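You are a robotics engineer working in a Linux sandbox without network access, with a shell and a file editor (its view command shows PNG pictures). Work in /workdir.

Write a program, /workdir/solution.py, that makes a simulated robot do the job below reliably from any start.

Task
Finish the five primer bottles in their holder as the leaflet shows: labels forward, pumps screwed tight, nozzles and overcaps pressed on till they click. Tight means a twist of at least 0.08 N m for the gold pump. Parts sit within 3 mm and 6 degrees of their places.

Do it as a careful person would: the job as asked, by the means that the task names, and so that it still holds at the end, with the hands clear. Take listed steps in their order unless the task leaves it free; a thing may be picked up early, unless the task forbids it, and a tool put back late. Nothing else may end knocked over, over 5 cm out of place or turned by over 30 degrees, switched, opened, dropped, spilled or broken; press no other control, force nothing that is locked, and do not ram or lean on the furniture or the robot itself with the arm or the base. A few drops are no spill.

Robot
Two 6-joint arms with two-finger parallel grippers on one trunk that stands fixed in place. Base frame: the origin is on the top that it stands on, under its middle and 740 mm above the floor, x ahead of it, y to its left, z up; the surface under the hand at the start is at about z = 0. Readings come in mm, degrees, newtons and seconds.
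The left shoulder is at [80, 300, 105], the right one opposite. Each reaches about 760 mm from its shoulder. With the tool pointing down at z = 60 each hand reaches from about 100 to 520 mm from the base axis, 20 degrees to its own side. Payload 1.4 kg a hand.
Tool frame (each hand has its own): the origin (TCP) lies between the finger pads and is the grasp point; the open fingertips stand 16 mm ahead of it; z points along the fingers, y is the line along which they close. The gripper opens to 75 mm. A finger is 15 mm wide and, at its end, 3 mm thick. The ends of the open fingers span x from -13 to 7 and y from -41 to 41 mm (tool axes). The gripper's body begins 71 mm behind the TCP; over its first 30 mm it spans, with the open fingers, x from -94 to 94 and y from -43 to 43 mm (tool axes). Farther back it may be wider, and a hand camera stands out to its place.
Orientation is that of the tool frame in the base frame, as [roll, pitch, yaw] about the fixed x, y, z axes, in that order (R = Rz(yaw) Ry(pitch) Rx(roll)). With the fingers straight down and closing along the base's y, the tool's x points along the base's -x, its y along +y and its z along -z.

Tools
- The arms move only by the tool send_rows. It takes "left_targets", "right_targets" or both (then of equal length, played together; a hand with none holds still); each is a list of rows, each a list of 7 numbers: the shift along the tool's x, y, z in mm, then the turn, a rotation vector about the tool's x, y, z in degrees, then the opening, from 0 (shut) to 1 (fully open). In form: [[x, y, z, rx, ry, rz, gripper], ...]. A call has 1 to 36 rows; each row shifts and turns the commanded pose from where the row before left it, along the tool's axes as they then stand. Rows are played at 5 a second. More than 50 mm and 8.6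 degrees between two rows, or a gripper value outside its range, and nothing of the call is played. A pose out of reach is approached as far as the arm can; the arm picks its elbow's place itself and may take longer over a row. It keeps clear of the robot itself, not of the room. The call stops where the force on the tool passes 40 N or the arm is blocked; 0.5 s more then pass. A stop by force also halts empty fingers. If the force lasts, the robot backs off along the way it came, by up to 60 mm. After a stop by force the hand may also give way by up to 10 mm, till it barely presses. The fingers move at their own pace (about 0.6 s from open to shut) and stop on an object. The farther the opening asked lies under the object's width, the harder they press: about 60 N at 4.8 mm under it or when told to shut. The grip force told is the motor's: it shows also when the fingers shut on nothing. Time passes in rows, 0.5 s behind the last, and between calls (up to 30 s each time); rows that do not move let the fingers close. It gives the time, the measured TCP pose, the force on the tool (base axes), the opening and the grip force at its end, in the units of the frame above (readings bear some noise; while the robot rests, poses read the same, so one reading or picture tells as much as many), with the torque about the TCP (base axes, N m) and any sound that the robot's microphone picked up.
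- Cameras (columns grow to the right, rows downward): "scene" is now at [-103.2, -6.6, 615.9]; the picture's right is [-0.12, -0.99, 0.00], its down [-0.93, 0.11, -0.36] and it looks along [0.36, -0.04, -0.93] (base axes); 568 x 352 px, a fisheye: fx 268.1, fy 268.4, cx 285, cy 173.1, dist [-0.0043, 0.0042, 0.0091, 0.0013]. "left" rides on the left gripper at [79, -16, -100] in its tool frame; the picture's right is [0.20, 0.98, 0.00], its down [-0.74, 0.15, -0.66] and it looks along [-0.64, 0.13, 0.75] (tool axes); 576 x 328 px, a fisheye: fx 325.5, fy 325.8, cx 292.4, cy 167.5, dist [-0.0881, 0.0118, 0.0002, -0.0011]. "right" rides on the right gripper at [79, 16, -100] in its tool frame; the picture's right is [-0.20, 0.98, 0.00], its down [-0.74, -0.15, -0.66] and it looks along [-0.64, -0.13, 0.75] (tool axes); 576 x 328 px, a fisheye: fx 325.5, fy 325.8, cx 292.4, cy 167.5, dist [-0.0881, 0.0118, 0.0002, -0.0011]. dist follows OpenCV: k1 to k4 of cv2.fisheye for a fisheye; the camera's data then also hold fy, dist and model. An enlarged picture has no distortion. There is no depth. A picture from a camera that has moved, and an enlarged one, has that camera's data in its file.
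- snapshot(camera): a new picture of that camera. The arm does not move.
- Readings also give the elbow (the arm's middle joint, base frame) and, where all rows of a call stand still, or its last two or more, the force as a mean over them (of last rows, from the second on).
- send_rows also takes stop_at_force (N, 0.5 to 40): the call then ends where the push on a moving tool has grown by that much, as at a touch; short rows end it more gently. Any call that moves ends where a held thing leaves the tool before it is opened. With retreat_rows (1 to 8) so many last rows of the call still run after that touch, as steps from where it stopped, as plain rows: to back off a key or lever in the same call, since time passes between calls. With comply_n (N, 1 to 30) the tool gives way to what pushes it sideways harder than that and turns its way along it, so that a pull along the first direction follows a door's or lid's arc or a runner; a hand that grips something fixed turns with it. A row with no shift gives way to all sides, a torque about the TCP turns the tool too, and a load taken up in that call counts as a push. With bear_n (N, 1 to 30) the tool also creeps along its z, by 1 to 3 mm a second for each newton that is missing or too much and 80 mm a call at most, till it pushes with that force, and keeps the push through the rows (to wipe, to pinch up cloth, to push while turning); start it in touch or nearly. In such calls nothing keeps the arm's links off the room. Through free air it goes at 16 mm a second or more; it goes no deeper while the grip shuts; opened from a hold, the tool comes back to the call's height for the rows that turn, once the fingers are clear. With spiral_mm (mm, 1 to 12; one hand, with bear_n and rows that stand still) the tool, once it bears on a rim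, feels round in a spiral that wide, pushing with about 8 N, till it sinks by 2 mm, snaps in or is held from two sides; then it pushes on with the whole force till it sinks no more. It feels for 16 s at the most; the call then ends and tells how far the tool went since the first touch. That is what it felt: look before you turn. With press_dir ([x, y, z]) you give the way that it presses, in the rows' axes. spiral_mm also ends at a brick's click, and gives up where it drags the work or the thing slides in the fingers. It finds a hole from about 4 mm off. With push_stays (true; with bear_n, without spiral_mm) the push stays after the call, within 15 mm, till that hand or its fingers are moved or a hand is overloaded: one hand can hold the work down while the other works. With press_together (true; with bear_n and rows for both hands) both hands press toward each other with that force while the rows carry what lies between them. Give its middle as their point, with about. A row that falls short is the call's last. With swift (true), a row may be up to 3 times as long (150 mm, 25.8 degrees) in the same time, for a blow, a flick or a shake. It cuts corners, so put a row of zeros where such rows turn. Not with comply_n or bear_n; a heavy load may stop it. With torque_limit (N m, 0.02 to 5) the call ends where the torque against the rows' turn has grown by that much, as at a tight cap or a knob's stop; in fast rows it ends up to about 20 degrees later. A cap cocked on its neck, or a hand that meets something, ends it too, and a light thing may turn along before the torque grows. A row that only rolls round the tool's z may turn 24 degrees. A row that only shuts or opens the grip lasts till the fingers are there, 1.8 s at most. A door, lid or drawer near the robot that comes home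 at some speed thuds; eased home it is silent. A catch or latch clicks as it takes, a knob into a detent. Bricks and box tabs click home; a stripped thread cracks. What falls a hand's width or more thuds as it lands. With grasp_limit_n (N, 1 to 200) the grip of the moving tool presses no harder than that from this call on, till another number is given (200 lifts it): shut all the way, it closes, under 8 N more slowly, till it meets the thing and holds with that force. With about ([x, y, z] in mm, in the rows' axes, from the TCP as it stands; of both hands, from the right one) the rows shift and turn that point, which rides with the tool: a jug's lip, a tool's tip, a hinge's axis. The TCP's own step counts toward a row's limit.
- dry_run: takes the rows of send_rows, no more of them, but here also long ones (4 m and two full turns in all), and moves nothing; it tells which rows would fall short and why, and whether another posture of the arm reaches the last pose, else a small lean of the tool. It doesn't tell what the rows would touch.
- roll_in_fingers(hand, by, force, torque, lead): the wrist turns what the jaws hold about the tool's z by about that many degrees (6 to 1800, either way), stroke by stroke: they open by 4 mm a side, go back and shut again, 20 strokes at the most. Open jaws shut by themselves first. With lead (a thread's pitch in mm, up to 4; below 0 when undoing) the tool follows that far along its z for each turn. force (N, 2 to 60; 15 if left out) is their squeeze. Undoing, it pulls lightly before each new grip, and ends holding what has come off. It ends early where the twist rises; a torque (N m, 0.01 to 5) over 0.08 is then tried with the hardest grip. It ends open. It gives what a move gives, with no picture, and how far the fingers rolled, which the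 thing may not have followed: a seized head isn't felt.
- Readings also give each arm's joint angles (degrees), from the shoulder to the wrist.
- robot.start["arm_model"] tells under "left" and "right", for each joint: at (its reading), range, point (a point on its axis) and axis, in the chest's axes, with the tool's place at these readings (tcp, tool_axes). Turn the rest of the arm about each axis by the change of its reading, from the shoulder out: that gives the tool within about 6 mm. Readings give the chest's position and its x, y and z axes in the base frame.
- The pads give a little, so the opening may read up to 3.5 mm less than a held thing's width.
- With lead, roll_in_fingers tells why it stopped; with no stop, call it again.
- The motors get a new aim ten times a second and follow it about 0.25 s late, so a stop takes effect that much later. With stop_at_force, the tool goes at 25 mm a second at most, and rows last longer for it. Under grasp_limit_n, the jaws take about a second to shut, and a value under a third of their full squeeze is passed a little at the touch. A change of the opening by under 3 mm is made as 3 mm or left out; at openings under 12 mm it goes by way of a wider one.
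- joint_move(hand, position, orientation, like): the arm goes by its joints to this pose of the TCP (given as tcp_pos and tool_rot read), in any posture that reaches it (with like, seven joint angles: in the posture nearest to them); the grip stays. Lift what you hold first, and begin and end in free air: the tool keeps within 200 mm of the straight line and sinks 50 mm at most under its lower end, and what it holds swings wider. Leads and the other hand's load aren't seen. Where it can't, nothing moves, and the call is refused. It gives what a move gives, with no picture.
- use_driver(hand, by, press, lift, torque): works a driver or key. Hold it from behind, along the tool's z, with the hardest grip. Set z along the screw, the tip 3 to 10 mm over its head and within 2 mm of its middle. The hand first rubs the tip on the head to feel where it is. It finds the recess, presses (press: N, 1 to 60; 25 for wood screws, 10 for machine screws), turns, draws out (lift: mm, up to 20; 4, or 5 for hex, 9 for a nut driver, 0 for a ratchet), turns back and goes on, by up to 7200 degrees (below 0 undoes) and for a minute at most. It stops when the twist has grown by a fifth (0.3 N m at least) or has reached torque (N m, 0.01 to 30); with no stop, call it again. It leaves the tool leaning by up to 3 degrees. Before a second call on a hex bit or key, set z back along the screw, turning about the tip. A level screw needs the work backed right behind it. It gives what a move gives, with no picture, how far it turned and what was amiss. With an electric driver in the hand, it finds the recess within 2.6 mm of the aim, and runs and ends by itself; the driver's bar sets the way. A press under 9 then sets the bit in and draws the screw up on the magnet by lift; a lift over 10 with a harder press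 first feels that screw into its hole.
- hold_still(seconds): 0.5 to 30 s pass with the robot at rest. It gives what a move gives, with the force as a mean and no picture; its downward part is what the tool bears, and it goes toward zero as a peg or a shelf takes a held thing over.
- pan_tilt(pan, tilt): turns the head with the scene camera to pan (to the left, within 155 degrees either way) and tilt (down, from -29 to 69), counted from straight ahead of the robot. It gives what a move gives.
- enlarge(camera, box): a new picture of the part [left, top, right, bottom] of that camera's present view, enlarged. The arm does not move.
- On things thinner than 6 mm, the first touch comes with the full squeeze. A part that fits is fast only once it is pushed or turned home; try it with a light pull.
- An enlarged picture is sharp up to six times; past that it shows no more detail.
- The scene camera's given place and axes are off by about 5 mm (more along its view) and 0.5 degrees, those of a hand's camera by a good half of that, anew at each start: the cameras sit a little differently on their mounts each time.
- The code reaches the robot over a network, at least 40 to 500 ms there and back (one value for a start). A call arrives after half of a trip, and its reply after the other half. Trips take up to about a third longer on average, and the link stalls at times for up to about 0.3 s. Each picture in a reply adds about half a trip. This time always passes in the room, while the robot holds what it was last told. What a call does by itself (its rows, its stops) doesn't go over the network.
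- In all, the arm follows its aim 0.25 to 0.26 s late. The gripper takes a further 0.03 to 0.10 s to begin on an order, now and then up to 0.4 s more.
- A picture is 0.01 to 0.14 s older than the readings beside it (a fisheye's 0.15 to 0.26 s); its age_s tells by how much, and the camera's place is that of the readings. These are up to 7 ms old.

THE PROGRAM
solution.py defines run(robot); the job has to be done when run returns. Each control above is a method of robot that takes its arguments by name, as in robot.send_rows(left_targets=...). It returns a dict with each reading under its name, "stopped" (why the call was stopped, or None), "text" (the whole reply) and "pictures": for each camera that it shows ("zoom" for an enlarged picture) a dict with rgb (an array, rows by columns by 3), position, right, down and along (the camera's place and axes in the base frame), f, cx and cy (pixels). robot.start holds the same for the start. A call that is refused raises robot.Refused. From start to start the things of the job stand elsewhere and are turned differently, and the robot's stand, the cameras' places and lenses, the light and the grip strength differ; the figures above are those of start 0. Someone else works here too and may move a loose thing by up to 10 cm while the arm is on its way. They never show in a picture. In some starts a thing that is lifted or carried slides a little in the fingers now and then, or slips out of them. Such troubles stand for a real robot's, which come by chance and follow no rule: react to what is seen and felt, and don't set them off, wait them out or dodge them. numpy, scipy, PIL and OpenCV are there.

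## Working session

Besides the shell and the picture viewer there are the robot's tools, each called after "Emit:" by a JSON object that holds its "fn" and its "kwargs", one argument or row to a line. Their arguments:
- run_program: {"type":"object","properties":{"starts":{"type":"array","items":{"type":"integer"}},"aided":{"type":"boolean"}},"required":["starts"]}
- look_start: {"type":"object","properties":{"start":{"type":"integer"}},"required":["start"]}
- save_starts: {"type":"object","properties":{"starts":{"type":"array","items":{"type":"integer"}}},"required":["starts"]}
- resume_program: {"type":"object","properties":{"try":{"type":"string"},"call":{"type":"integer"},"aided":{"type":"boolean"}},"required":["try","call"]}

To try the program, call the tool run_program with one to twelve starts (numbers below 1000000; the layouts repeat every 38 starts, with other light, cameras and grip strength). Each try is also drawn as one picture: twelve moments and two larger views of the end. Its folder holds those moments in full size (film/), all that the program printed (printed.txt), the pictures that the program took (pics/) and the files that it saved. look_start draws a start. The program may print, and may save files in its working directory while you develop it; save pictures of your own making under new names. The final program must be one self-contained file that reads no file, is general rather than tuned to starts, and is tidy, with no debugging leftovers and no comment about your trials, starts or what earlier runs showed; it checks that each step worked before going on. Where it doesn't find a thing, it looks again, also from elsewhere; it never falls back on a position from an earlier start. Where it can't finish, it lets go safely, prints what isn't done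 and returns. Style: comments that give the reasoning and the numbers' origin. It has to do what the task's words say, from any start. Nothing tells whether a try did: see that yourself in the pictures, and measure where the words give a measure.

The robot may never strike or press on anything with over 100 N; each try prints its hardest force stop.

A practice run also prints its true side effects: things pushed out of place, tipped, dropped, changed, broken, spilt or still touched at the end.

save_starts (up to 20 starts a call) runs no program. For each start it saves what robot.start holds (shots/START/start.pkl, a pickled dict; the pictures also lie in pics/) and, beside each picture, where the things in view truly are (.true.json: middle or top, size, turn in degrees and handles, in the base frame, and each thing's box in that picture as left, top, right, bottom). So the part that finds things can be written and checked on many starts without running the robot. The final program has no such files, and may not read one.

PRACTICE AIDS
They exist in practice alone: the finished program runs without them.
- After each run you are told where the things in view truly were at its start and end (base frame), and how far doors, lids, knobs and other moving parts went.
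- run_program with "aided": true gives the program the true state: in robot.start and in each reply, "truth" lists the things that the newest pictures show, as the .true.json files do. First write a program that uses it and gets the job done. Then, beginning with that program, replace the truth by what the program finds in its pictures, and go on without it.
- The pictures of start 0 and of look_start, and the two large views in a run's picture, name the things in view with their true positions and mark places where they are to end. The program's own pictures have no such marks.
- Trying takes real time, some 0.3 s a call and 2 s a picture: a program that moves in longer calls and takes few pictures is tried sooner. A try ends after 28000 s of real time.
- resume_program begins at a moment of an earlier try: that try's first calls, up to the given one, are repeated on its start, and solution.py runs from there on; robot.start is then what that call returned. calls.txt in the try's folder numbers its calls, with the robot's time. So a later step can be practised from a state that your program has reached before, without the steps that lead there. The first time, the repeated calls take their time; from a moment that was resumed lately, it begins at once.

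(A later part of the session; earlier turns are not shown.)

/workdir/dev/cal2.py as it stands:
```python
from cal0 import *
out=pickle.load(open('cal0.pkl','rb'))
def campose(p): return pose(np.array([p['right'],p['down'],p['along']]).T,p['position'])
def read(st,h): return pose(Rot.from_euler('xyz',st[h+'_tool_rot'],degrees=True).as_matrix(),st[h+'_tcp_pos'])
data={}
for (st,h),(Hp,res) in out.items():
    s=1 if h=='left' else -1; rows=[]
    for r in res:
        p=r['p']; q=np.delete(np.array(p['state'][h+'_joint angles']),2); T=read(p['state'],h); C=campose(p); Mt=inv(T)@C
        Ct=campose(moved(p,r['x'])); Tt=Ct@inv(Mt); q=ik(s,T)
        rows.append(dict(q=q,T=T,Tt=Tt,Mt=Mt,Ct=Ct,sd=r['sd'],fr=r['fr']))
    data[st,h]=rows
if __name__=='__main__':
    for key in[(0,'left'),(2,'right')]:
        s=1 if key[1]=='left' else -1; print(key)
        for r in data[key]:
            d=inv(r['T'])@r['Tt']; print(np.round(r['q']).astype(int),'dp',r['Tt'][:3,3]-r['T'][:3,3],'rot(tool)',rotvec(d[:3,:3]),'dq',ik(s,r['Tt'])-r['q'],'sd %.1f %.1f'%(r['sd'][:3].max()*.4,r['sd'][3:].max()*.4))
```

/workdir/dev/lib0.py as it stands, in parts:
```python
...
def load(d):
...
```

```bash
cd /workdir/dev; cat src/p2_vision.py; cat lib0.py
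```

```text
# ======================================================================================
# Vision: colours, and fitting a thing's outline to the edges in a picture
# ======================================================================================

# Colours are judged against the bench's wood, which cancels each camera's cast and gain.
# Each is a stretch in the plane (ln red/green, ln blue/green), counted from neutral grey,
# with its width and its range of ln(green / wood's green).
GREY_IN_WOOD = (-0.19, 0.30)
PALETTE = {
    "wood": ((0.15, -0.24), (0.26, -0.40), 0.035, (-0.75, 0.40)),
    "green": ((-0.25, -0.22), (-0.80, -0.45), 0.10, (-1.2, 0.8)),
    "yellow": ((0.09, -0.62), (0.19, -1.60), 0.045, (-0.9, 0.9)),
    "orange": ((0.42, -0.50), (0.85, -1.20), 0.06, (-1.4, 0.5)),
    "pink": ((0.30, 0.05), (0.80, 0.35), 0.08, (-1.4, 0.6)),
    "purple": ((0.18, 0.35), (0.45, 0.95), 0.08, (-1.6, 0.4)),
    "gold": ((0.19, -0.58), (0.52, -1.25), 0.05, (-1.3, 0.9)),
    "white": ((0.00, 0.02), (0.06, -0.11), 0.04, (-0.30, 1.0)),
    "slate": ((-0.07, 0.12), (0.02, -0.04), 0.04, (-1.25, -0.20)),
    "black": ((-0.06, 0.12), (0.28, -0.42), 0.08, (-2.6, -1.00)),
}
GRID_LOW, GRID_STEP, GRID_SIZE = np.array([-1.0, -1.8, -2.4]), np.array([0.02, 0.03, 0.08]), (100, 100, 44)


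def colour_tables():
    """For each colour, the chance that a pixel of given chroma and brightness has it."""
    a, b, v = (low + gap * np.arange(n) for low, gap, n in zip(GRID_LOW, GRID_STEP, GRID_SIZE))
    chroma = np.stack(np.meshgrid(a, b, indexing="ij"), -1)
    fit = {}
    for name, (start, end, width, (dimmest, brightest)) in PALETTE.items():
        along = np.subtract(end, start)
        share = np.clip((chroma - start) @ along / (along @ along), 0, 1)
        off = norm(chroma - start - share[..., None] * along, axis=-1) / width
        out = np.maximum(0, np.maximum(dimmest - v, v - brightest)) / 0.1
        fit[name] = (1 + (off[..., None] ** 2 + out ** 2) / 6) ** -4  # a bell with long tails
    total = sum(fit.values()) + 0.004
    return {name: (value / total).astype(np.float32).ravel() for name, value in fit.items()}


COLOUR_TABLES = colour_tables()


def sample(image, points):
    """Bilinear samples of an image at an array of (column, row) points."""
    flat = points.reshape(-1, points.shape[-2], 2).astype(np.float32)
    values = cv2.remap(image, flat[..., 0], flat[..., 1], cv2.INTER_LINEAR, borderMode=cv2.BORDER_REPLICATE)
    return values.reshape(points.shape[:-1] + image.shape[2:])


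def camera_pose(picture):
    T = shift(*picture["position"])
    axes = np.array([picture["right"], picture["down"], picture["along"]]).T
    T[:3, :3] = Rotation.from_matrix(axes).as_matrix()
    return T


class View:
    """An enlarged picture (these have no distortion) and its camera's pose."""

    def __init__(self, picture, pose, wood, robot_parts=()):
        self.rgb = cv2.GaussianBlur(picture["rgb"].astype(np.float32), (0, 0), 0.6)
        self.size = np.array(self.rgb.shape[1::-1])
        self.f, self.centre = picture["f"], np.array([picture["cx"], picture["cy"]])
        self.pose, self.wood, self.robot_parts = pose, wood, list(robot_parts)
        self.maps = {}

    @property
    def eye(self):
        return self.pose[:3, 3]

    def depth(self, points):
        return (points - self.eye) @ self.pose[:3, 2]

    def project(self, points):
        local = (points - self.eye) @ self.pose[:3, :3]
        return self.f * local[..., :2] / np.maximum(local[..., 2:], 1.0) + self.centre

    def rays(self, pixels):
        flat = (np.asarray(pixels, float) - self.centre) / self.f
        return unit(np.concatenate([flat, np.ones_like(flat[..., :1])], -1) @ self.pose[:3, :3].T)

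    def on_level(self, pixels, z):
        rays = self.rays(pixels)
        return self.eye + rays * (z - self.eye[2]) / np.minimum(rays[..., 2:], -1e-3)

    def scale(self, point):
        """Pixels per mm at that point."""
        return self.f / max(self.depth(point), 1.0)

    def shows(self, pixels, border=4):
        return ((pixels > border) & (pixels < self.size - 1 - border)).all(-1)

    def likeness(self, colour):
        """A map that rises by about 1 from outside to inside a piece of that colour."""
        if "index" not in self.maps:
            log = np.log((self.rgb + 4) / (self.wood + 4).astype(np.float32))
            coords = (log[..., 0] - log[..., 1] - GREY_IN_WOOD[0],
                      log[..., 2] - log[..., 1] - GREY_IN_WOOD[1], log[..., 1])
            cells = [np.clip((c - low) / gap + 0.5, 0, n - 1).astype(np.int32)
                     for c, low, gap, n in zip(coords, GRID_LOW, GRID_STEP, GRID_SIZE)]
            self.maps["index"] = np.ravel_multi_index(cells, GRID_SIZE)
            self.maps["dark"] = -3.5 * log.mean(2)  # merely darker than what lies round it
            self.maps["light"] = -self.maps["dark"]
        if colour not in self.maps:
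            self.maps[colour] = COLOUR_TABLES[colour][self.maps["index"]]
        return self.maps[colour]


def first_hits(eye, rays, things):
    """For each piece of things that some ray meets: the piece and the rays' distances to it."""
    for thing in things:
        to_middle = thing.middle - eye
        if ((rays @ to_middle) ** 2 > to_middle @ to_middle - thing.radius ** 2).any():
            local_eye, local_rays = apply(inv(thing.pose), eye), rays @ thing.pose[:3, :3]
            for piece in thing.pieces:
                if piece.solid:
                    yield thing, piece, piece.entry(local_eye, local_rays)


class Outline:
    """Points along the visible edges of a thing's pieces, with outward normals in the picture."""

    def __init__(self, view, thing, others, count=160):
        hulls = []
        for piece in thing.pieces:
            if piece.traced and view.depth(apply(thing.pose, piece.corners)).min() > 15:
                pixels = view.project(apply(thing.pose, piece.corners))
                order = cv2.convexHull(pixels.astype(np.float32), returnPoints=False)[:, 0]
                order = np.r_[order, order[0]]
                hulls.append((piece, piece.corners[order], pixels[order]))
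        length = sum(norm(np.diff(pixels, axis=0), axis=1).sum() for _, _, pixels in hulls)
        spacing = np.clip(length / count, 2.0, 12.0)
        points, normals, owners = [np.zeros((0, 3))], [np.zeros((0, 2))], []
        for piece, corners, pixels in hulls:
            sides = np.diff(pixels, axis=0) + 1e-9
            run = np.r_[0, np.cumsum(norm(sides, axis=1))]
            at = np.arange(min(spacing, run[-1]) / 2, run[-1], spacing)
            side = np.searchsorted(run, at) - 1
            share = ((at - run[side]) / (run[side + 1] - run[side]))[:, None]
            points.append(corners[side] * (1 - share) + corners[side + 1] * share)
            normals.append(unit(sides[side])[:, ::-1] * (1, -1))
            owners += [piece] * len(at)
        points, normals, owners = apply(thing.pose, np.vstack(points)), np.vstack(normals), np.array(owners)
        keep = view.shows(view.project(points))
        self.total = len(points)
        points, normals, owners = points[keep], normals[keep], owners[keep]

        # An edge is of no use where something stands before it, or has its colour behind it.
        colours = np.array([piece.colour for piece in owners], dtype="U8")
        slack = np.array([0.8 if piece.solid else 3.0 for piece in owners])
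        nearest, alike = np.full(len(points), np.inf), np.zeros(len(points), bool)
        around = [thing] + [other for other in others if other is not thing] + view.robot_parts
        for other, piece, reach in first_hits(view.eye, unit(points - view.eye), around):
            if other is thing:
                reach[owners == piece] = np.inf
            closer = reach < nearest
            nearest[closer] = reach[closer]
            alike[closer] = colours[closer] == piece.colour
        visible = nearest > norm(points - view.eye, axis=1) - slack
        keep = visible & ~alike
        self.points, self.normals, self.colours = points[keep], normals[keep], colours[keep]
        self.owners, self.pixels = owners[keep], view.project(points[keep])
        self.view = view

    def likeness(self, pixels):
        """Each point's own colour map, read at pixels (one row of them for each point)."""
        values = np.zeros(pixels.shape[:-1], np.float32)
        for colour in set(self.colours):
            mine = self.colours == colour
            values[mine] = sample(self.view.likeness(colour), pixels[mine])
        return values

    def contrast(self, offsets, gap):
        """How much more the inside than the outside has the right colour, offsets away."""
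        at = self.pixels[:, None] + offsets
        across = gap * self.normals[:, None]
        return np.clip(self.likeness(at - across) - self.likeness(at + across), -0.3, 1.0)

    def edges(self, reach):
        """The likeliest edge along each normal: its offset in pixels and its worth from 0 to 1."""
        offsets = np.arange(-reach - 1.5, reach + 1.6, 0.5)
        line = offsets[None, :, None] * self.normals[:, None]
        tangents = (self.normals[:, ::-1] * (1, -1))[:, None]
        profile = sum(sample(self.view.rgb, self.pixels[:, None] + line + k * tangents) for k in (-1.2, 0, 1.2))
        slope = norm(profile[:, 4:] - profile[:, :-4], axis=2) / (profile[:, 2:-2].mean(2) + 60)
        offsets = offsets[2:-2]
        contrast = np.maximum(self.contrast(line[:, 2:-2], 2.0), 0)
        peak = np.zeros(slope.shape, bool)
        peak[:, 1:-1] = (slope[:, 1:-1] >= slope[:, :-2]) & (slope[:, 1:-1] > slope[:, 2:])
        worth = peak * np.minimum(slope / 0.12, 1) * (0.12 + 0.88 * contrast)
        best = np.clip((worth * np.sqrt(slope) * np.exp(-(offsets / reach) ** 2)).argmax(1), 1, len(offsets) - 2)
        rows = np.arange(len(best))
        before, top, after = (slope[rows, best + k] for k in (-1, 0, 1))
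        between = np.clip(0.5 * (before - after) / np.minimum(before - 2 * top + after, -1e-9), -0.5, 0.5)
        return offsets[best] + 0.5 * between, worth[rows, best]


def best_shift(view, thing, others, reach):
    """Slide the outline over the picture by up to reach pixels; gives (score, shift in pixels)."""
    outline = Outline(view, thing, others, count=90)
    if len(outline.pixels) < 12:
        return 0.0, np.zeros(2)
    best = np.zeros(2)
    while True:
        gap = max(reach / 7, 1.0)
        ticks = np.arange(-reach, reach + 0.01, gap)
        offsets = best + np.stack(np.meshgrid(ticks, ticks), -1).reshape(-1, 2)
        scores = outline.contrast(offsets[None], max(gap * 0.8, 1.6)).sum(0)
        best = offsets[scores.argmax()]
        if gap <= 1.5:
            # A half hidden thing has to match better than a free one to score as much.
            return scores.max() / (0.7 * len(outline.pixels) + 0.3 * outline.total), best
        reach = gap * 1.5


class Fit:
    """A thing's pose as fitted to views, starting from a pose that is known to within spread.

    spread holds six standard deviations: shifts along and turns about axes (a 3 x 3 matrix
    of columns), through the point pivot. Afterwards score is the share of the visible
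    outline that lies on edges, and seen the share of the whole outline that was visible.
    """

    def __init__(self, views, thing, others, spread, reach=6.0, axes=np.eye(3), pivot=None, start=None):
        pivot = thing.middle if pivot is None else pivot
        frame = np.kron(np.eye(2), axes)
        prior = frame @ np.diag(1 / np.square(spread)) @ frame.T
        self.pose, self.pivot = thing.pose if start is None else start, pivot
        self.score = self.seen = 0.0
        self.information = np.zeros((6, 6))
        for pixels in np.r_[np.geomspace(max(reach, 2.0), 2.0, 4), 2.0]:
            current = thing.at(self.pose)
            found = [self._measure(view, current, [o for o in others if o is not thing], pixels) for view in views]
            found = [each for each in found if each]
            if not found:
                self.score = self.seen = 0.0
                return
            slopes, offsets, worth, noise, seen = (np.concatenate(column) for column in zip(*found))
            so_far, change = motion_between(thing.pose, self.pose, pivot), np.zeros(6)
            for width in (pixels, pixels / 2, pixels / 3):
                miss = offsets - slopes @ change
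                weight = worth / noise ** 2 / (1 + (miss / width) ** 2) ** 2
                self.information = slopes.T @ (slopes * weight[:, None])
                change = np.linalg.solve(self.information + prior, slopes.T @ (weight * offsets) - prior @ so_far)
            self.pose = moved(self.pose, change, pivot)
            tolerance = 1.0 + noise.min() / 3
            self.score = np.mean(np.minimum(worth / 0.5, 1) * (abs(offsets - slopes @ change) < tolerance))
            self.seen = seen.max()
        self.covariance = inv(self.information + prior)

    def _measure(self, view, thing, others, reach):
        outline = Outline(view, thing, others, count=220)
        count = len(outline.pixels)
        if count < 10:
            return None
        offsets, worth = outline.edges(reach)
        flat = (outline.pixels - view.centre) / view.f
        in_camera = np.c_[outline.normals, -(outline.normals * flat).sum(1)]
        along = in_camera @ view.pose[:3, :3].T * (view.f / view.depth(outline.points))[:, None]
        slopes = np.c_[along, np.radians(np.cross(outline.points - self.pivot, along))]
        # Neighbouring edge points err alike, so together they count as about 25 independent
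        # ones, each good to 0.4 px or to the 0.1 mm that the shapes are known to.
        noise = np.hypot(0.4, 0.1 * view.scale(thing.middle)) * np.sqrt(max(count / 25, 1))
        return slopes, offsets, worth, np.full(count, noise), [count / outline.total]

import numpy as np, cv2, pickle, time
from scipy.spatial.transform import Rotation as Rot
D=np.radians
def Rx(a): c,s=np.cos(D(a)),np.sin(D(a)); return np.array([[1,0,0],[0,c,-s],[0,s,c]])
def Ry(a): c,s=np.cos(D(a)),np.sin(D(a)); return np.array([[c,0,s],[0,1,0],[-s,0,c]])
def Rz(a): c,s=np.cos(D(a)),np.sin(D(a)); return np.array([[c,-s,0],[s,c,0],[0,0,1]])
def pose(R=np.eye(3),p=(0,0,0)):
    T=np.eye(4); T[:3,:3]=R; T[:3,3]=p; return T
inv=np.linalg.inv
def rotvec(R): return Rot.from_matrix(R).as_rotvec(degrees=True)
def rotmat(v): return Rot.from_rotvec(v,degrees=True).as_matrix()
LIM=np.array([[-148,173],[-88,118],[2,175],[-88,88],[2,178],[-118,118]],float)
FA=np.hypot(245,60); FO=np.degrees(np.arctan2(60,245))
def fk(s,q):
    A=Rz(-s*q[0]); p=q[1]+q[2]+q[3]
    v=np.array([20,0,105.])+Ry(q[1])[:,2]*264+Ry(q[1]+q[2]-FO)[:,2]*FA+Ry(p)[:,2]*74
    R=A@Ry(p)@Rx(-s*(q[4]-90))@Rz(-s*q[5])
    return pose(R,np.array([60,300*s,0])+A@v+R@[44,0,166.3])
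def ik(s,T):
    R=T[:3,:3]; W=T[:3,3]-R@[44,0,166.3]-[60,300*s,0]
    a=np.degrees(np.arctan2(W[1],W[0])); M=Rz(-a)@R
    b=np.degrees(np.arcsin(np.clip(-M[1,2],-1,1))); p=np.degrees(np.arctan2(M[0,2],M[2,2])); c=np.degrees(np.arctan2(M[1,0],M[1,1]))
    if p<-45: p+=360
    r=np.hypot(W[0],W[1])-20-74*np.sin(D(p)); z=W[2]-105-74*np.cos(D(p)); d=np.hypot(r,z)
    ce=(d*d-264**2-FA**2)/(2*264*FA)
    if abs(ce)>1: return None
    e=np.degrees(np.arccos(ce)); q2=np.degrees(np.arctan2(r,z)-np.arctan2(FA*np.sin(D(e)),264+FA*np.cos(D(e))))
    return np.array([-s*a,q2,e+FO,p-q2-e-FO,90-s*b,-s*c])
def margin(q): return -99 if q is None else min((q-LIM[:,0]).min(),(LIM[:,1]-q).min())
def tool(p,yaw=0,lean=0): # camera side is at -heading; lean>0 points the fingers along the heading
    return pose(Rz(yaw)@Ry(180-lean),p)
def proj(p,X):
    d=np.asarray(X,float)-p['position']; c=np.stack([d@p['right'],d@p['down'],d@p['along']],-1)
    if 'dist' not in p: return c[...,:2]/c[...,2:]*p['f']+[p['cx'],p['cy']]
    r=np.hypot(c[...,0],c[...,1]); th=np.arctan2(r,c[...,2]); k=p['dist']
    td=th*(1+k[0]*th**2+k[1]*th**4+k[2]*th**6+k[3]*th**8)
    return np.stack([p['f']*td*c[...,0]/r+p['cx'],p['fy']*td*c[...,1]/r+p['cy']],-1)
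def ray(p,uv):
    uv=np.asarray(uv,float); x=(uv[...,0]-p['cx'])/p['f']; y=(uv[...,1]-p['cy'])/p.get('fy',p['f'])
    if 'dist' in p:
        td=np.hypot(x,y)+1e-12; th=td.copy(); k=p['dist']
        for _ in range(12): th=td/(1+k[0]*th**2+k[1]*th**4+k[2]*th**6+k[3]*th**8)
        c=np.stack([np.sin(th)*x/td,np.sin(th)*y/td,np.cos(th)],-1)
    else:
        c=np.stack([x,y,np.ones_like(x)],-1); c/=np.linalg.norm(c,axis=-1,keepdims=True)
    return c@np.array([p['right'],p['down'],p['along']])
def onz(p,uv,z):
    d=ray(p,uv); return p['position']+d*((z-p['position'][2])/d[...,2:])
class Rig:
    def __init__(s,robot):
        s.robot=robot; s.r=robot.start; s.log=[]; s.n=0
        s.cmd={h:s.read(h) for h in('left','right')}; s.grip={'left':1.,'right':1.}
    def call(s,name,**k):
        r=getattr(s.robot,name)(**k); s.n+=1
        if 'left_tcp_pos' in r: s.r=r
        s.log.append(dict(n=s.n,name=name,args=k,reply={a:b for a,b in r.items() if a!='pictures'},state={a:b for a,b in s.r.items() if a not in('pictures','text','truth')},cmd={h:T.copy() for h,T in s.cmd.items()},pics={c:{a:b for a,b in p.items() if a!='rgb'} for c,p in r['pictures'].items()}))
        return r
    def save(s): pickle.dump(s.log,open('log.pkl','wb'))
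    def read(s,h): return pose(Rot.from_euler('xyz',s.r[h+'_tool_rot'],degrees=True).as_matrix(),s.r[h+'_tcp_pos'])
    def q(s,h): return np.delete(np.array(s.r[h+'_joint angles']),2)
    def play(s,paths,**k):
        n=max(map(len,paths.values())); rows={}
        for h,P in paths.items():
            P=list(P)+[P[-1]]*(n-len(P)); rows[h]=[]
            for T in P:
                d=inv(s.cmd[h])@T; rows[h].append([*map(float,d[:3,3]),*map(float,rotvec(d[:3,:3])),s.grip[h]]); s.cmd[h]=T
        for i in range(0,n,36):
            r=s.call('send_rows',**{h+'_targets':v[i:i+36] for h,v in rows.items()},**k)
            if r['stopped']:
                print('STOP',r['stopped'])
                for h in paths: s.cmd[h]=s.read(h)
                break
        return r
    def jpath(s,h,q1,q0=None):
        g=1 if h=='left' else -1
        if q0 is None: q0=ik(g,s.cmd[h])
        for n in range(1,200):
            P=[fk(g,q0+(q1-q0)*i/n) for i in range(n+1)]
            if all(np.linalg.norm((inv(a)@b)[:3,3])<48 and np.linalg.norm(rotvec((inv(a)@b)[:3,:3]))<8.4 for a,b in zip(P,P[1:])): return P[1:]
    def line(s,h,T,step=45,T0=None):
        T0=s.cmd[h] if T0 is None else T0; v=rotvec(T0[:3,:3].T@T[:3,:3]); d=T[:3,3]-T0[:3,3]
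        n=int(max(np.linalg.norm(d)/step,np.linalg.norm(v)/8.4))+1
        return [pose(T0[:3,:3]@rotmat(v*i/n),T0[:3,3]+d*i/n) for i in range(1,n+1)]
    def snap(s,c): return s.call('snapshot',camera=c)['pictures'][c]
    def zoom(s,c,box): return s.call('enlarge',camera=c,box=[int(round(b)) for b in box])['pictures']['zoom']
def load(d):
    import glob
    files=[f for f in sorted(glob.glob(d+'/pics/*.png')) if '/000_' not in f]
    log=pickle.load(open(d+'/log.pkl','rb')); out=[]
    for e in log:
        for c,p in e['pics'].items():
            p=dict(p); p['rgb']=cv2.imread(files[len(out)])[:,:,::-1].copy(); p['cam']=e['args'].get('camera',c); p['n']=e['n']; p['state']=e['state']; p['truth']=e['reply'].get('truth'); p['zoom']=c=='zoom'; out.append(p)
    return out
```

```bash
cd /workdir/dev; cat dbg.py mont.py build.py; cat ../solution.py; cat t7.py; cat cal3.py; ls ../start0/pics ../shots/0 ../shots/0/pics
```

```text
import numpy as np, cv2
import core
from mont import mont
def overlay(view,things,others=(),crop=None,zoom=1,text=None,gamma=.75):
    im=(255*(np.clip(view.rgb[:,:,::-1],0,255)/255.)**gamma).astype(np.uint8).copy(); o=np.zeros(2)
    if crop is not None:
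        c,r=crop; u=view.project(np.asarray(c,float)); r=r*view.scale(np.asarray(c,float)); o=u-r; zoom=zoom/(2*r)
        im=cv2.warpAffine(im,np.array([[zoom,0,-o[0]*zoom],[0,zoom,-o[1]*zoom]]),(int(round(2*r*zoom)),)*2,flags=cv2.INTER_CUBIC)
    for t in things:
        ol=core.Outline(view,t,[x for x in others if x is not t],count=140)
        if len(ol.pixels)==0: continue
        off,w=ol.edges(2.)
        for u,a,b in zip(ol.pixels,off,w): cv2.circle(im,tuple(np.int32((u-o)*zoom*8+.5)),6,(0,255,0) if abs(a)<1.3 and b>.3 else (0,0,255),-1,cv2.LINE_AA,3)
    if text:
        for i,s in enumerate(str(text).split('\n')): cv2.putText(im,s,(4,16+16*i),0,.5,(0,255,255),1,cv2.LINE_AA)
    return im
import sys,cv2,numpy as np,glob
def mont(ims,cols,out,w=None):
    if w: ims=[cv2.resize(i,(w,int(i.shape[0]*w/i.shape[1])),interpolation=cv2.INTER_AREA) for i in ims]
    H=max(i.shape[0] for i in ims); W=max(i.shape[1] for i in ims); rows=-(-len(ims)//cols)
    o=np.zeros((rows*H,cols*W,3),np.uint8)
    for k,i in enumerate(ims): o[k//cols*H:k//cols*H+i.shape[0],k%cols*W:k%cols*W+i.shape[1]]=i
    cv2.imwrite(out,o)
if __name__=='__main__':
    cols=int(sys.argv[1]); w=int(sys.argv[2]); ims=[]
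    for f in sys.argv[3:]:
        i=cv2.imread(f); cv2.putText(i,f.split('/')[-1][:-4],(5,22),0,.7,(0,255,255),2); ims.append(i)
    mont(ims,cols,'/workdir/pics/a.png',w)
import glob,sys
src=''.join(open(f).read() for f in sorted(glob.glob('/workdir/dev/src/p*.py'))).rstrip()+'\n'
open('/workdir/dev/core.py','w').write(src)
if 'final' in sys.argv: open('/workdir/solution.py','w').write(src)
import sys; sys.path.insert(0,'/workdir/dev')
from lib0 import *
def run(robot):
    g=Rig(robot)
    park=np.array([-10,-45,95,40,90,0.])
    def tiles(pan,tilt,pts,w=85):
        g.call('pan_tilt',pan=pan,tilt=tilt)
        p=g.snap('scene')
        for x,y in pts:
            u=proj(p,[x,y,0]); g.zoom('scene',[u[0]-w,u[1]-w,u[0]+w,u[1]+w])
    g.play({h:g.jpath(h,park) for h in('left','right')})
    tiles(38,56,[(400,370),(130,340)])
    tiles(0,56,[(450,0),(170,0)])
    tiles(-38,56,[(400,-370),(130,-340)])
    g.save()
from lib0 import load
from core import *
from dbg import *
import glob,time
np.set_printoptions(precision=1,suppress=True,linewidth=200)
ims=[]
for d in sorted(glob.glob('../runs/00[58]_start*')):
    P=[p for p in load(d) if p['zoom']]
    xs,ys=np.meshgrid(np.arange(100,500,8.),np.arange(-200,400,8.)); X=np.stack([xs,ys,xs*0],-1).reshape(-1,3); tab=[]
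    V=[View(p,camera_pose(p),None) for p in P]
    for v in V:
        u=v.project(X); m=v.shows(u); tab.append(sample(v.rgb,u[m]))
    wood=np.median(np.vstack(tab),0)
    for v in V: v.wood=wood
    xs,ys=np.meshgrid(np.arange(180,440,2.),np.arange(-480,560,2.),indexing='ij'); X=np.stack([xs,ys,xs*0+22],-1); acc=np.zeros(xs.shape,np.float32)
    for v in V:
        u=v.project(X); acc=np.maximum(acc,(sample(v.likeness('slate'),u)+sample(v.likeness('black'),u))*v.shows(u))
    sc=2*cv2.boxFilter(acc,-1,(151,33),normalize=False,borderType=0)-cv2.boxFilter(acc,-1,(171,53),normalize=False,borderType=0)
    i,j=np.unravel_index(sc.argmax(),sc.shape); H=Thing('holder',shift(xs[i,j],ys[i,j],0)); R=Thing('rack',shift(xs[i,j]+65,ys[i,j]-240,0))
    t=time.time()
    f=Fit(V,H,[R],[10,10,.01,.01,.01,3],reach=14); H.pose=f.pose
    g=Fit(V,R,[H],[10,10,.01,.01,.01,3],reach=14); R.pose=g.pose
    print(d[-7:],twist_of(H.pose)[[0,1,5]],'%.2f'%f.score,twist_of(inv(H.pose)@R.pose)[[0,1,5]],'%.2f'%g.score,'%.2f s'%(time.time()-t))
    v=max(V,key=lambda v:v.shows(v.project(R.corners())).sum()-norm(v.project(R.middle)-284)/1e3); ims.append(overlay(v,[H,R],[H,R]))
mont(ims[-3:],3,'../pics/a.png')
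from cal2 import *
import sys
g=np.array([303.22,63.3,25.38,34.72,60,1.34])
def axes(s,q):
    # joint axes, points and the mass points of upper arm, forearm, wrist, hand
    A=Rz(-s*q[0]); b=np.array([60,300*s,0.]); p=q[1]+q[2]+q[3]
    P2=b+A@[20,0,105]; P3=P2+A@Ry(q[1])[:,2]*264; P4=P3+A@Ry(q[1]+q[2]-FO)[:,2]*FA; W=P4+A@Ry(p)[:,2]*74; T=fk(s,q)
    ax=[np.array([0,0,-s]),A[:,1],A[:,1],A[:,1],-s*A@Ry(p)[:,0],-s*T[:3,2]]
    pts=[b,P2,P3,P4,W,W]; M=[((P2+P3)/2,1.4,1),((P3+P4)/2,1.0,2),((P4+W)/2,.45,3),(W,.35,4),((T@[-35,0,-95,1])[:3],.7,5)]
    return np.array([sum(np.cross(m-pts[j],[0,0,-9.81e-3*w])@ax[j] for m,w,k in M if k>=j) for j in range(6)])
def run(st,terms,verbose=False):
    Hp=out[st,'left'][0]; obs=[]
    for hi,h in enumerate(('left','right')):
        s=1 if h=='left' else -1; prev=np.array([-10,-45,95,40,90,0.])
        for r,d in zip(out[st,h][1],data[st,h]):
            idx,e,n,rr,cp=r['dat']; X=holder_edges(cp,g)[0][idx]; k=abs(rr)<.8
            dirn=np.sign(d['q']-prev); prev=d['q']
            if np.linalg.norm(d['Tt'][:3,3]-d['T'][:3,3])>22 or r['fr']<.8: continue
            obs.append((hi,s,d,r['p'],X[k][::2],e[k][::2],n[k][::2],axes(s,d['q']),dirn))
    def camp(z,o):
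        hi,s,d,p,X,e,n,tq,dirn=o; w=z[3+hi*36:39+hi*36]
        q=d['q']+w[:6]+w[12:18]*tq+w[18:24]*dirn+w[24:30]*np.tanh(tq/.15)+w[30:36]*(d['q']-[45,0,95,70,90,0])/100
        return fk(s,q)@d['Mt']@pose(rotmat(w[9:12]),w[6:9])
    def res1(z,o):
        C=camp(z,o); p=dict(o[3]); p.update(position=C[:3,3],right=C[:3,0],down=C[:3,1],along=C[:3,2])
        return ((proj(p,o[4]@Rz(Hp[2]+z[2]).T+[Hp[0]+z[0],Hp[1]+z[1],0])-o[5])*o[6]).sum(1)
    sd=np.r_[[3]*6,[3]*3,[.4]*3,[1.]*6,[1.]*6,[1.]*6,[1.]*6]; on=np.r_[[1]*12,[ 'g' in terms]*6,['b' in terms]*6,['s' in terms]*6,['k' in terms]*6]>0
    sd=np.r_[8,8,1,sd,sd]; on=np.r_[[True]*3,on,on]
    def full(x): z=np.zeros(75); z[on]=x; return z
    r=least_squares(lambda x:np.r_[np.concatenate([res1(full(x),o) for o in obs])/3,x/sd[on]],np.zeros(on.sum()),loss='soft_l1',f_scale=.5,max_nfev=12); z=full(r.x)
    rms=np.array([np.sqrt(np.mean(res1(z,o)**2)) for o in obs])
    print(st,terms,'rms px median %.2f 90%% %.2f'%(np.median(rms),np.percentile(rms,90)),'holder',z[:3])
    if verbose:
        for hi in(0,1):
            w=z[3+hi*36:39+hi*36]; print('   off',w[:6],'mount',w[6:12],*[(k,np.round(w[12+6*i:18+6*i],2)) for i,k in enumerate('gbsk') if k in terms])
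for st in range(4):
    for t in sys.argv[1:]: run(st,t,t==sys.argv[-1])
../shots/0:
pics
start.pkl

../shots/0/pics:
000_left.json
000_left.png
000_left.true.json
000_right.json
000_right.png
000_right.true.json
000_scene.json
000_scene.png
000_scene.true.json

../start0/pics:
000_left.json
000_left.png
000_right.json
000_right.png
000_scene.json
000_scene.png
```

Emit:
{"fn": "look_start", "kwargs": {
  "start": 0
}}

```text
clock: 0.0
left_tcp_pos: [397.7, 296.4, 110.0]
left_tool_rot: [-179.8, -1.3, -180.0]
left_ft_force: [-0.8, 0.5, -0.2]
left_wrist_torque: [0.03, -0.02, 0.03]
left_gripper_width: 75.0
left_finger_force: 0.1
left_joint angles: [0.4, 25.8, 0.0, 76.5, 78.9, 89.8, 0.4]
left_elbow: [194.9, 299.0, 343.1]
right_tcp_pos: [398.0, -296.4, 118.0]
right_tool_rot: [179.8, -1.9, 180.0]
right_ft_force: [-0.9, 0.3, 0.5]
right_wrist_torque: [0.02, 0.0, 0.0]
right_gripper_width: 75.0
right_finger_force: 0.1
right_joint angles: [0.4, 26.6, 0.0, 73.7, 81.6, 89.7, 0.4]
right_elbow: [198.0, -298.9, 341.0]
chest position: [0.1, 0.1, 105.0]
chest axes: [[1.0, 0.0, 0.0], [0.0, 1.0, 0.0], [0.0, 0.0, 1.0]]
head pan, tilt: [-6.7, 68.8]
pictures: runs/009_start0/pics/000_scene.png, runs/009_start0/pics/000_right.png, runs/009_start0/pics/000_left.png
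```

View /workdir/runs/009_start0/pics/000_scene.png

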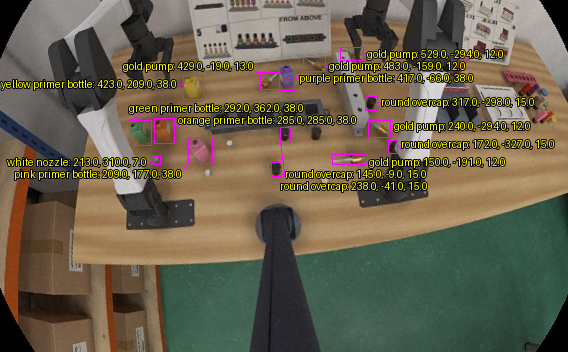

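```bash
cd /workdir; cat shots/0/pics/000_scene.true.json | head -c 3000; echo; python3 - <<'E'
import pickle
l=pickle.load(open('runs/005_start0/log.pkl','rb'))
seen={}
for e in l:
    for t in e['reply'].get('truth') or []:
        seen[t['name']]=t
for k,v in seen.items(): print(v)
print(l[0]['reply']['text'])
E
```

```text
{"time_s": 0.0, "things": [{"name": "green primer bottle", "centre": [292.0, 362.0, 38.0], "size": [34.0, 34.0, 76.0], "yaw": 12.0, "tilt": 0, "foot_top_z": [0.0, 76.0], "box": [129, 120, 151, 145]}, {"name": "yellow primer bottle", "centre": [423.0, 209.0, 38.0], "size": [34.0, 34.0, 76.0], "yaw": 169.0, "tilt": 0, "foot_top_z": [0.0, 76.0], "box": [183, 75, 203, 99]}, {"name": "orange primer bottle", "centre": [285.0, 285.0, 38.0], "size": [34.0, 34.0, 76.0], "yaw": 2.0, "tilt": 0, "foot_top_z": [0.0, 76.0], "box": [154, 118, 174, 143]}, {"name": "pink primer bottle", "centre": [209.0, 177.0, 38.0], "size": [34.0, 34.0, 76.0], "yaw": -145.0, "tilt": 0, "foot_top_z": [0.0, 76.0], "box": [188, 137, 212, 163]}, {"name": "purple primer bottle", "centre": [417.0, -66.0, 38.0], "size": [34.0, 34.0, 76.0], "yaw": 22.0, "tilt": 0, "foot_top_z": [0.0, 76.0], "box": [279, 65, 295, 90]}, {"name": "gold pump", "centre": [429.0, -19.0, 13.0], "size": [25.0, 25.0, 86.0], "yaw": 13.0, "tilt": 90, "foot_top_z": [0.0, 25.0], "box": [260, 72, 279, 89]}, {"name": "white nozzle", "centre": [213.0, 310.0, 7.0], "size": [16.0, 16.0, 14.0], "yaw": -11.0, "tilt": 0, "foot_top_z": [0.0, 14.0], "box": [153, 156, 160, 164]}, {"name": "round overcap", "centre": [145.0, -9.0, 15.0], "size": [26.0, 26.0, 30.0], "yaw": -153.0, "tilt": 0, "foot_top_z": [0.0, 30.0], "box": [271, 162, 281, 176]}, {"name": "gold pump", "centre": [483.0, -159.0, 12.0], "size": [25.0, 25.0, 86.0],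 "yaw": 132.0, "tilt": 90, "foot_top_z": [-2.0, 27.0], "box": [303, 57, 325, 71]}, {"name": "round overcap", "centre": [172.0, -327.0, 15.0], "size": [26.0, 26.0, 30.0], "yaw": -60.0, "tilt": 0, "foot_top_z": [0.0, 30.0], "box": [388, 140, 397, 153]}, {"name": "gold pump", "centre": [150.0, -191.0, 12.0], "size": [25.0, 25.0, 86.0], "yaw": 175.0, "tilt": 89, "foot_top_z": [-4.0, 28.0], "box": [332, 154, 365, 164]}, {"name": "round overcap", "centre": [317.0, -298.0, 15.0], "size": [26.0, 26.0, 30.0], "yaw": -124.0, "tilt": 0, "foot_top_z": [0.0, 30.0], "box": [365, 96, 377, 110]}, {"name": "gold pump", "centre": [529.0, -294.0, 12.0], "size": [25.0, 25.0, 86.0], "yaw": -41.0, "tilt": 90, "foot_top_z": [-2.0, 27.0], "box": [340, 47, 363, 60]}, {"name": "round overcap", "centre": [238.0, -41.0, 15.0], "size": [26.0, 26.0, 30.0], "yaw": -56.0, "tilt": 0, "foot_top_z": [0.0, 30.0], "box": [280, 127, 290, 141]}, {"name": "gold pump", "centre": [240.0, -294.0, 12.0], "size": [25.0, 25.0, 86.0], "yaw": -46.0, "tilt": 90, "foot_top_z": [-2.0, 27.0], "box": [368, 120, 390, 137]}, {"name": "white nozzle", "centre": [359.0, 227.0, 7.0], "size": [16.0, 16.0, 14.0], "yaw": -113.0, "tilt": 0, "foot_top_z": [0.0, 14.0]}]}
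{'name': 'green primer bottle', 'centre': [292.0, 362.0, 38.0], 'size': [34.0, 34.0, 76.0], 'yaw': 12.0, 'tilt': 0, 'foot_top_z': [0.0, 76.0]}
{'name': 'yellow primer bottle', 'centre': [423.0, 209.0, 38.0], 'size': [34.0, 34.0, 76.0], 'yaw': 169.0, 'tilt': 0, 'foot_top_z': [0.0, 76.0]}
{'name': 'orange primer bottle', 'centre': [285.0, 285.0, 38.0], 'size': [34.0, 34.0, 76.0], 'yaw': 2.0, 'tilt': 0, 'foot_top_z': [0.0, 76.0]}
{'name': 'pink primer bottle', 'centre': [209.0, 177.0, 38.0], 'size': [34.0, 34.0, 76.0], 'yaw': -145.0, 'tilt': 0, 'foot_top_z': [0.0, 76.0]}
{'name': 'purple primer bottle', 'centre': [417.0, -66.0, 38.0], 'size': [34.0, 34.0, 76.0], 'yaw': 22.0, 'tilt': 0, 'foot_top_z': [0.0, 76.0]}
{'name': 'gold pump', 'centre': [529.0, -294.0, 12.0], 'size': [25.0, 25.0, 86.0], 'yaw': -41.0, 'tilt': 90, 'foot_top_z': [-2.0, 27.0]}
{'name': 'white nozzle', 'centre': [155.0, 161.0, 7.0], 'size': [16.0, 16.0, 14.0], 'yaw': 89.0, 'tilt': 0, 'foot_top_z': [0.0, 14.0]}
{'name': 'round overcap', 'centre': [317.0, -298.0, 15.0], 'size': [26.0, 26.0, 30.0], 'yaw': -124.0, 'tilt': 0, 'foot_top_z': [0.0, 30.0]}
clock: 3.3
left_tcp_pos: [281.8, 339.5, 454.9]
left_tool_rot: [-0.8, 90.0, 9.4]
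left_ft_force: [-0.9, 0.4, 1.4]
left_wrist_torque: [0.03, 0.04, -0.06]
left_gripper_width: 75.0
left_finger_force: 0.2
left_joint angles: [-10.0, -44.0, 0.0, 93.7, 40.4, 90.2, 0.0]
left_elbow: [-100.9, 272.0, 295.1]
right_tcp_pos: [279.1, -340.5, 450.4]
right_tool_rot: [165.2, 89.6, 155.4]
right_ft_force: [-0.9, -2.5, 3.5]
right_wrist_torque: [-0.03, 0.09, 0.05]
right_gripper_width: 75.0
right_finger_force: 0.1
right_joint angles: [-12.8, -44.8, 0.0, 94.8, 40.4, 87.0, 0.1]
right_elbow: [-102.2, -263.0, 292.0]
left joints allow a turn about the tool's z of: [110.0, -110.0]
right joints allow a turn about the tool's z of: [110.0, -110.0]
chest position: [0.1, 0.1, 105.0]
chest axes: [[1.0, 0.0, 0.0], [0.0, 1.0, 0.0], [0.0, 0.0, 1.0]]
head pan, tilt: [-6.7, 68.8]
```

```bash
cd /workdir; ls runs/008_start6/pics runs/003_start0/pics runs/004_start0/pics runs/002_start1/pics| grep -v json | head -80; python3 dev/mont.py 3 568 $(ls runs/008_start6/pics/*zoom*.png)
```

```text
runs/002_start1/pics:
000_left.png
000_right.png
000_scene.png

runs/003_start0/pics:
000_left.png
000_right.png
000_scene.png
002_scene.png
003_zoom.png
004_zoom.png
005_zoom.png
006_zoom.png
007_zoom.png
008_zoom.png
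009_zoom.png
010_zoom.png

runs/004_start0/pics:
000_left.png
000_right.png
000_scene.png
037_left.png
038_zoom.png
039_zoom.png
040_zoom.png

runs/008_start6/pics:
000_left.png
000_right.png
000_scene.png
004_scene.png
005_zoom.png
006_zoom.png
008_scene.png
009_zoom.png
010_zoom.png
012_scene.png
013_zoom.png
014_zoom.png
```

View /workdir/pics/a.png

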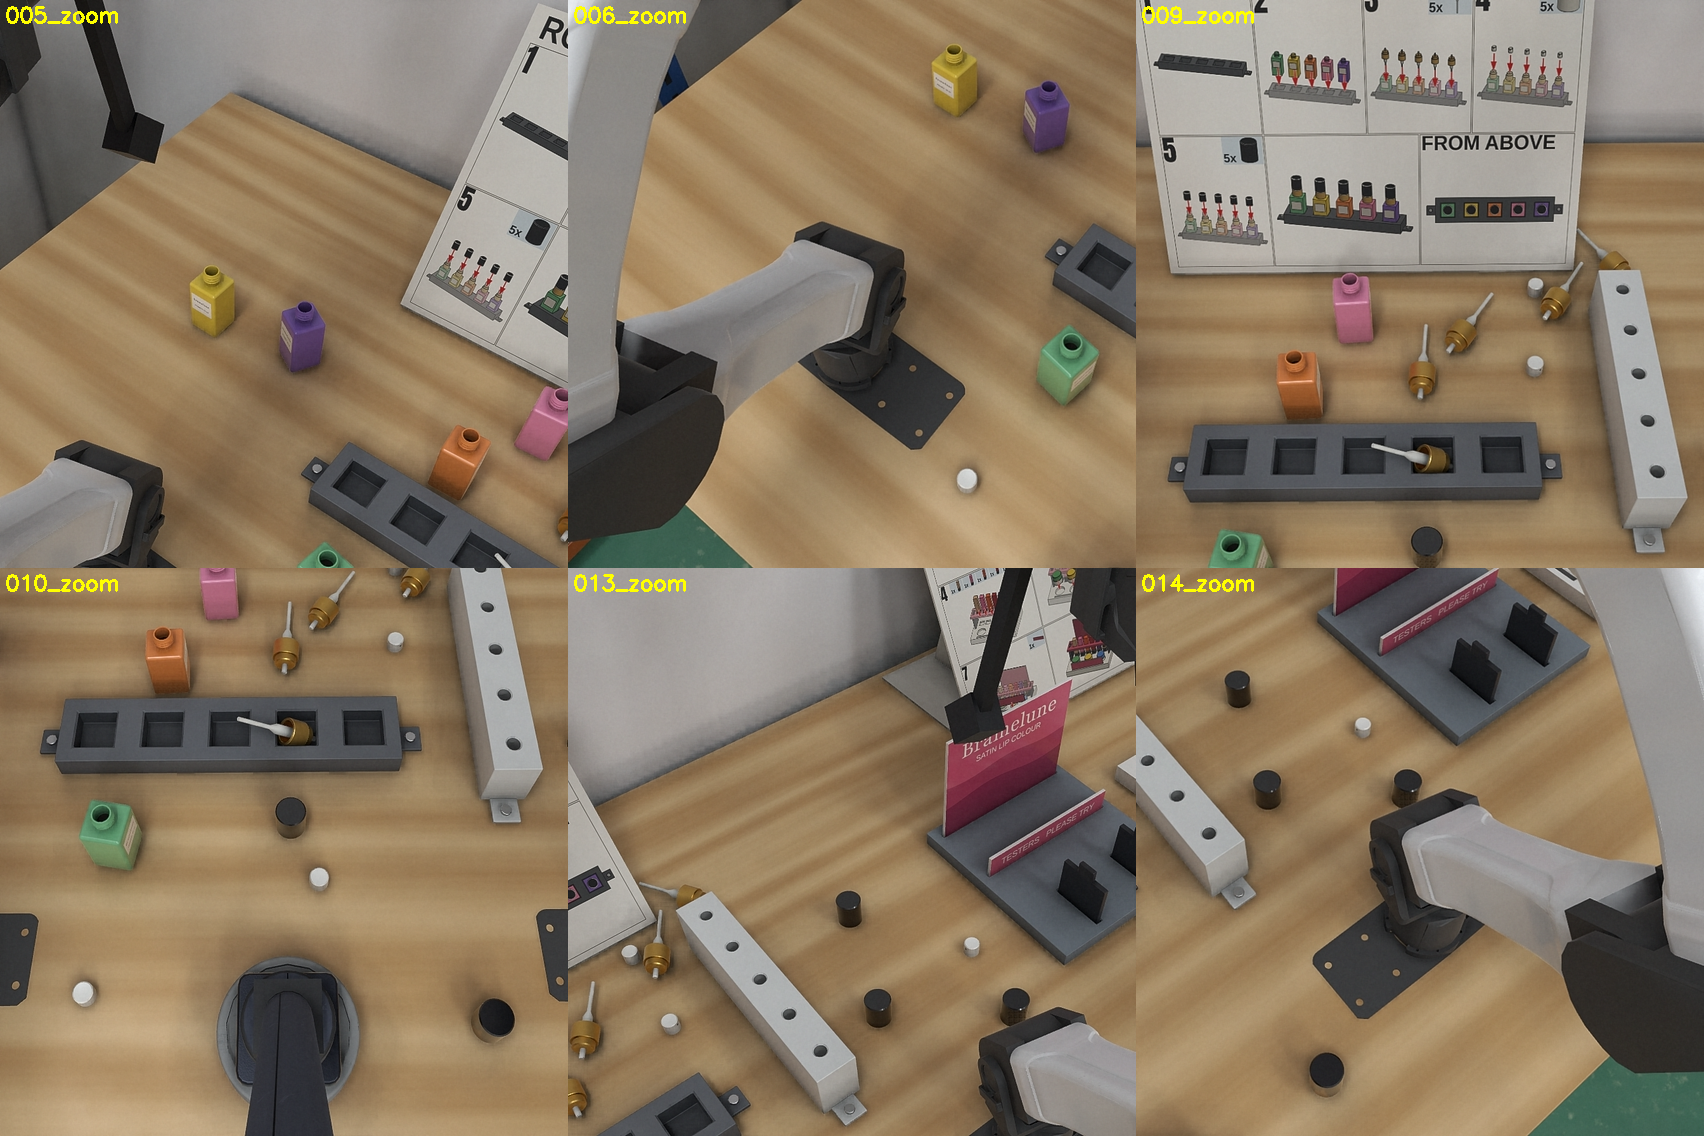

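```bash
cd /workdir/dev; sed -e 's/p=dict(o\[3\]); p.update(/p=dict(o[3]); p["f"]=p["f"]*(1+w_f(z,o)[0]\/100); p["fy"]=p.get("fy",o[3]["f"])*(1+w_f(z,o)[0]\/100); p.update(/' -e 's/^def run(st/def w_f(z,o): return z[75+o[0]:76+o[0]]\ndef run(st/' -e 's/sd=np.r_\[8,8,1,sd,sd\]; on=np.r_\[\[True\]\*3,on,on\]/sd=np.r_[8,8,1,sd,sd,2,2]; on=np.r_[[True]*3,on,on,True,True]/' -e 's/np.zeros(75)/np.zeros(77)/' -e "s/'holder',z\[:3\])/'holder',z[:3],'focal %',np.round(z[75:],3))/" cal3.py > cal4.py; time python3 cal4.py gb 2>&1 | tail -14; cat ../runs/006_start0/pics/$(ls ../runs/006_start0/pics | grep zoom.json | head -1); python3 - <<'E'
import pickle
s=pickle.load(open('/workdir/shots/3/start.pkl','rb'))
print({k:v for k,v in s.items() if k not in('pictures','text','arm_model')})
print({k:v for k,v in s['pictures']['left'].items() if k!='rgb'})
E
```

```text
0 gb rms px median 0.37 90% 0.70 holder [-7.3  2.7 -0.4] focal % [-0.7  0.5]
   off [ 0.5  0.2  1.   1.3 -0.3  0.5] mount [ 1.8  0.1 -4.2 -0.2  0.3  0.1] ('g', array([ 0. ,  0. , -0.1,  0.3,  0.8,  0. ])) ('b', array([-0.1, -0. , -0. , -0. , -0. , -0.1]))
   off [-0.7  0.1 -0.1  3.3  0.1  0.4] mount [ 1.4  0.8 -1.3 -0.4  0.3  0.1] ('g', array([ 0. ,  0.1, -0. ,  0.5,  2. , -0. ])) ('b', array([-0.2, -0.1, -0. , -0. , -0. , -0. ]))
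1 gb rms px median 0.47 90% 0.89 holder [ 2.4  2.5 -2. ] focal % [ 0.2 -0.5]
   off [ 1.5 -0.4 -0.6 -2.9 -0.6  3.2] mount [-1.9  1.6  0.3 -0.1 -0.3 -0. ] ('g', array([-0. ,  0.1,  0.2,  0.2,  1.8,  0. ])) ('b', array([-0.1,  0.1, -0. , -0.1, -0. , -0.2]))
   off [-2.7 -0.7  0.8  0.8 -2.   0.2] mount [ 0.  -2.7 -1.2  0.1  0.1  0. ] ('g', array([-0. ,  0.1,  0.1, -0.1,  1.4,  0.1])) ('b', array([-0.1, -0. , -0.1, -0. , -0. , -0.1]))
2 gb rms px median 0.52 90% 0.90 holder [ 5.7  1.  -1.1] focal % [-0.7  0.3]
   off [ 2.2  1.8 -3.3 -0.7  2.4 -2.2] mount [-0.4  0.7  5.9 -0.1  0.   0.1] ('g', array([ 0. , -0. ,  0.4, -0.4, -0. , -0.1])) ('b', array([-0.1,  0. ,  0. , -0. , -0.1, -0.1]))
   off [-1.3  0.6 -1.1  1.9 -0.6 -4.6] mount [-0.9  1.3  1.9 -0.4  0.5  0.6] ('g', array([0. , 0.1, 0.1, 0.6, 1. , 0. ])) ('b', array([-0.2, -0.1, -0. , -0.1, -0.1, -0.1]))
3 gb rms px median 0.43 90% 0.70 holder [ 3.  10.7  0.1] focal % [-0.1  0.4]
   off [-0.9  0.4 -0.7 -1.5 -1.2 -2.8] mount [-2.8  4.1  1.7 -0.   0.1  0.2] ('g', array([0. , 0.1, 0.1, 0.1, 0.2, 0. ])) ('b', array([-0.1, -0. , -0. ,  0. , -0. , -0. ]))
   off [ 0.6  0.1 -2.3 -2.2  1.   3.1] mount [ 5.  -0.5 -1.4 -0.2  0.   0. ] ('g', array([ 0. ,  0.1,  0.4, -0.6,  0.6,  0. ])) ('b', array([-0.1, -0. ,  0. ,  0. , -0. ,  0. ]))
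{"position": [-89.3, 0.1, 627.8], "right": [0.0002, -1.0, 0.0], "down": [-0.8489, -0.0001, -0.5286], "along": [0.5286, 0.0001, -0.8489], "f": 1120.5, "cx": 279.3, "cy": 311.5, "age_s": 0.243}{'stopped': None, 'clock': 0.0, 'left_tcp_pos': [395.4, 296.5, 114.6], 'left_tool_rot': [-179.8, -1.7, 180.0], 'left_ft_force': [-0.3, -0.3, 1.0], 'left_wrist_torque': [0.01, 0.02, 0.01], 'left_gripper_width': 75.0, 'left_finger_force': 0.1, 'left_joint angles': [0.4, 25.8, 0.0, 75.5, 80.4, 89.8, 0.4], 'left_elbow': [195.1, 299.0, 342.9], 'right_tcp_pos': [396.1, -296.9, 123.0], 'right_tool_rot': [179.7, -2.2, -179.7], 'right_ft_force': [0.9, -0.4, 0.4], 'right_wrist_torque': [0.0, 0.02, 0.01], 'right_gripper_width': 75.0, 'right_finger_force': 0.1, 'right_joint angles': [0.4, 26.5, 0.0, 72.7, 83.0, 89.7, 0.1], 'right_elbow': [198.0, -299.1, 341.0], 'chest position': [0.1, -0.0, 105.2], 'chest axes': [[1.0, 0.0, 0.0], [0.0, 1.0, 0.0], [0.0, 0.0, 1.0]], 'head pan, tilt': [-1.3, 49.1]}
{'position': array([319.7, 279.8, 217.2]), 'right': array([-0.2028,  0.9792,  0.0014]), 'down': array([0.7582, 0.1561, 0.6331]), 'along': array([ 0.6198,  0.1294, -0.774 ]), 'f': 325.5, 'cx': 292.4, 'cy': 167.5, 'fy': 325.8, 'dist': array([-0.0881,  0.0118,  0.0002, -0.0011]), 'model': 'fisheye', 'age_s': 0.215}
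real	0m13.081s
user	0m16.592s
sys	0m0.260s
```

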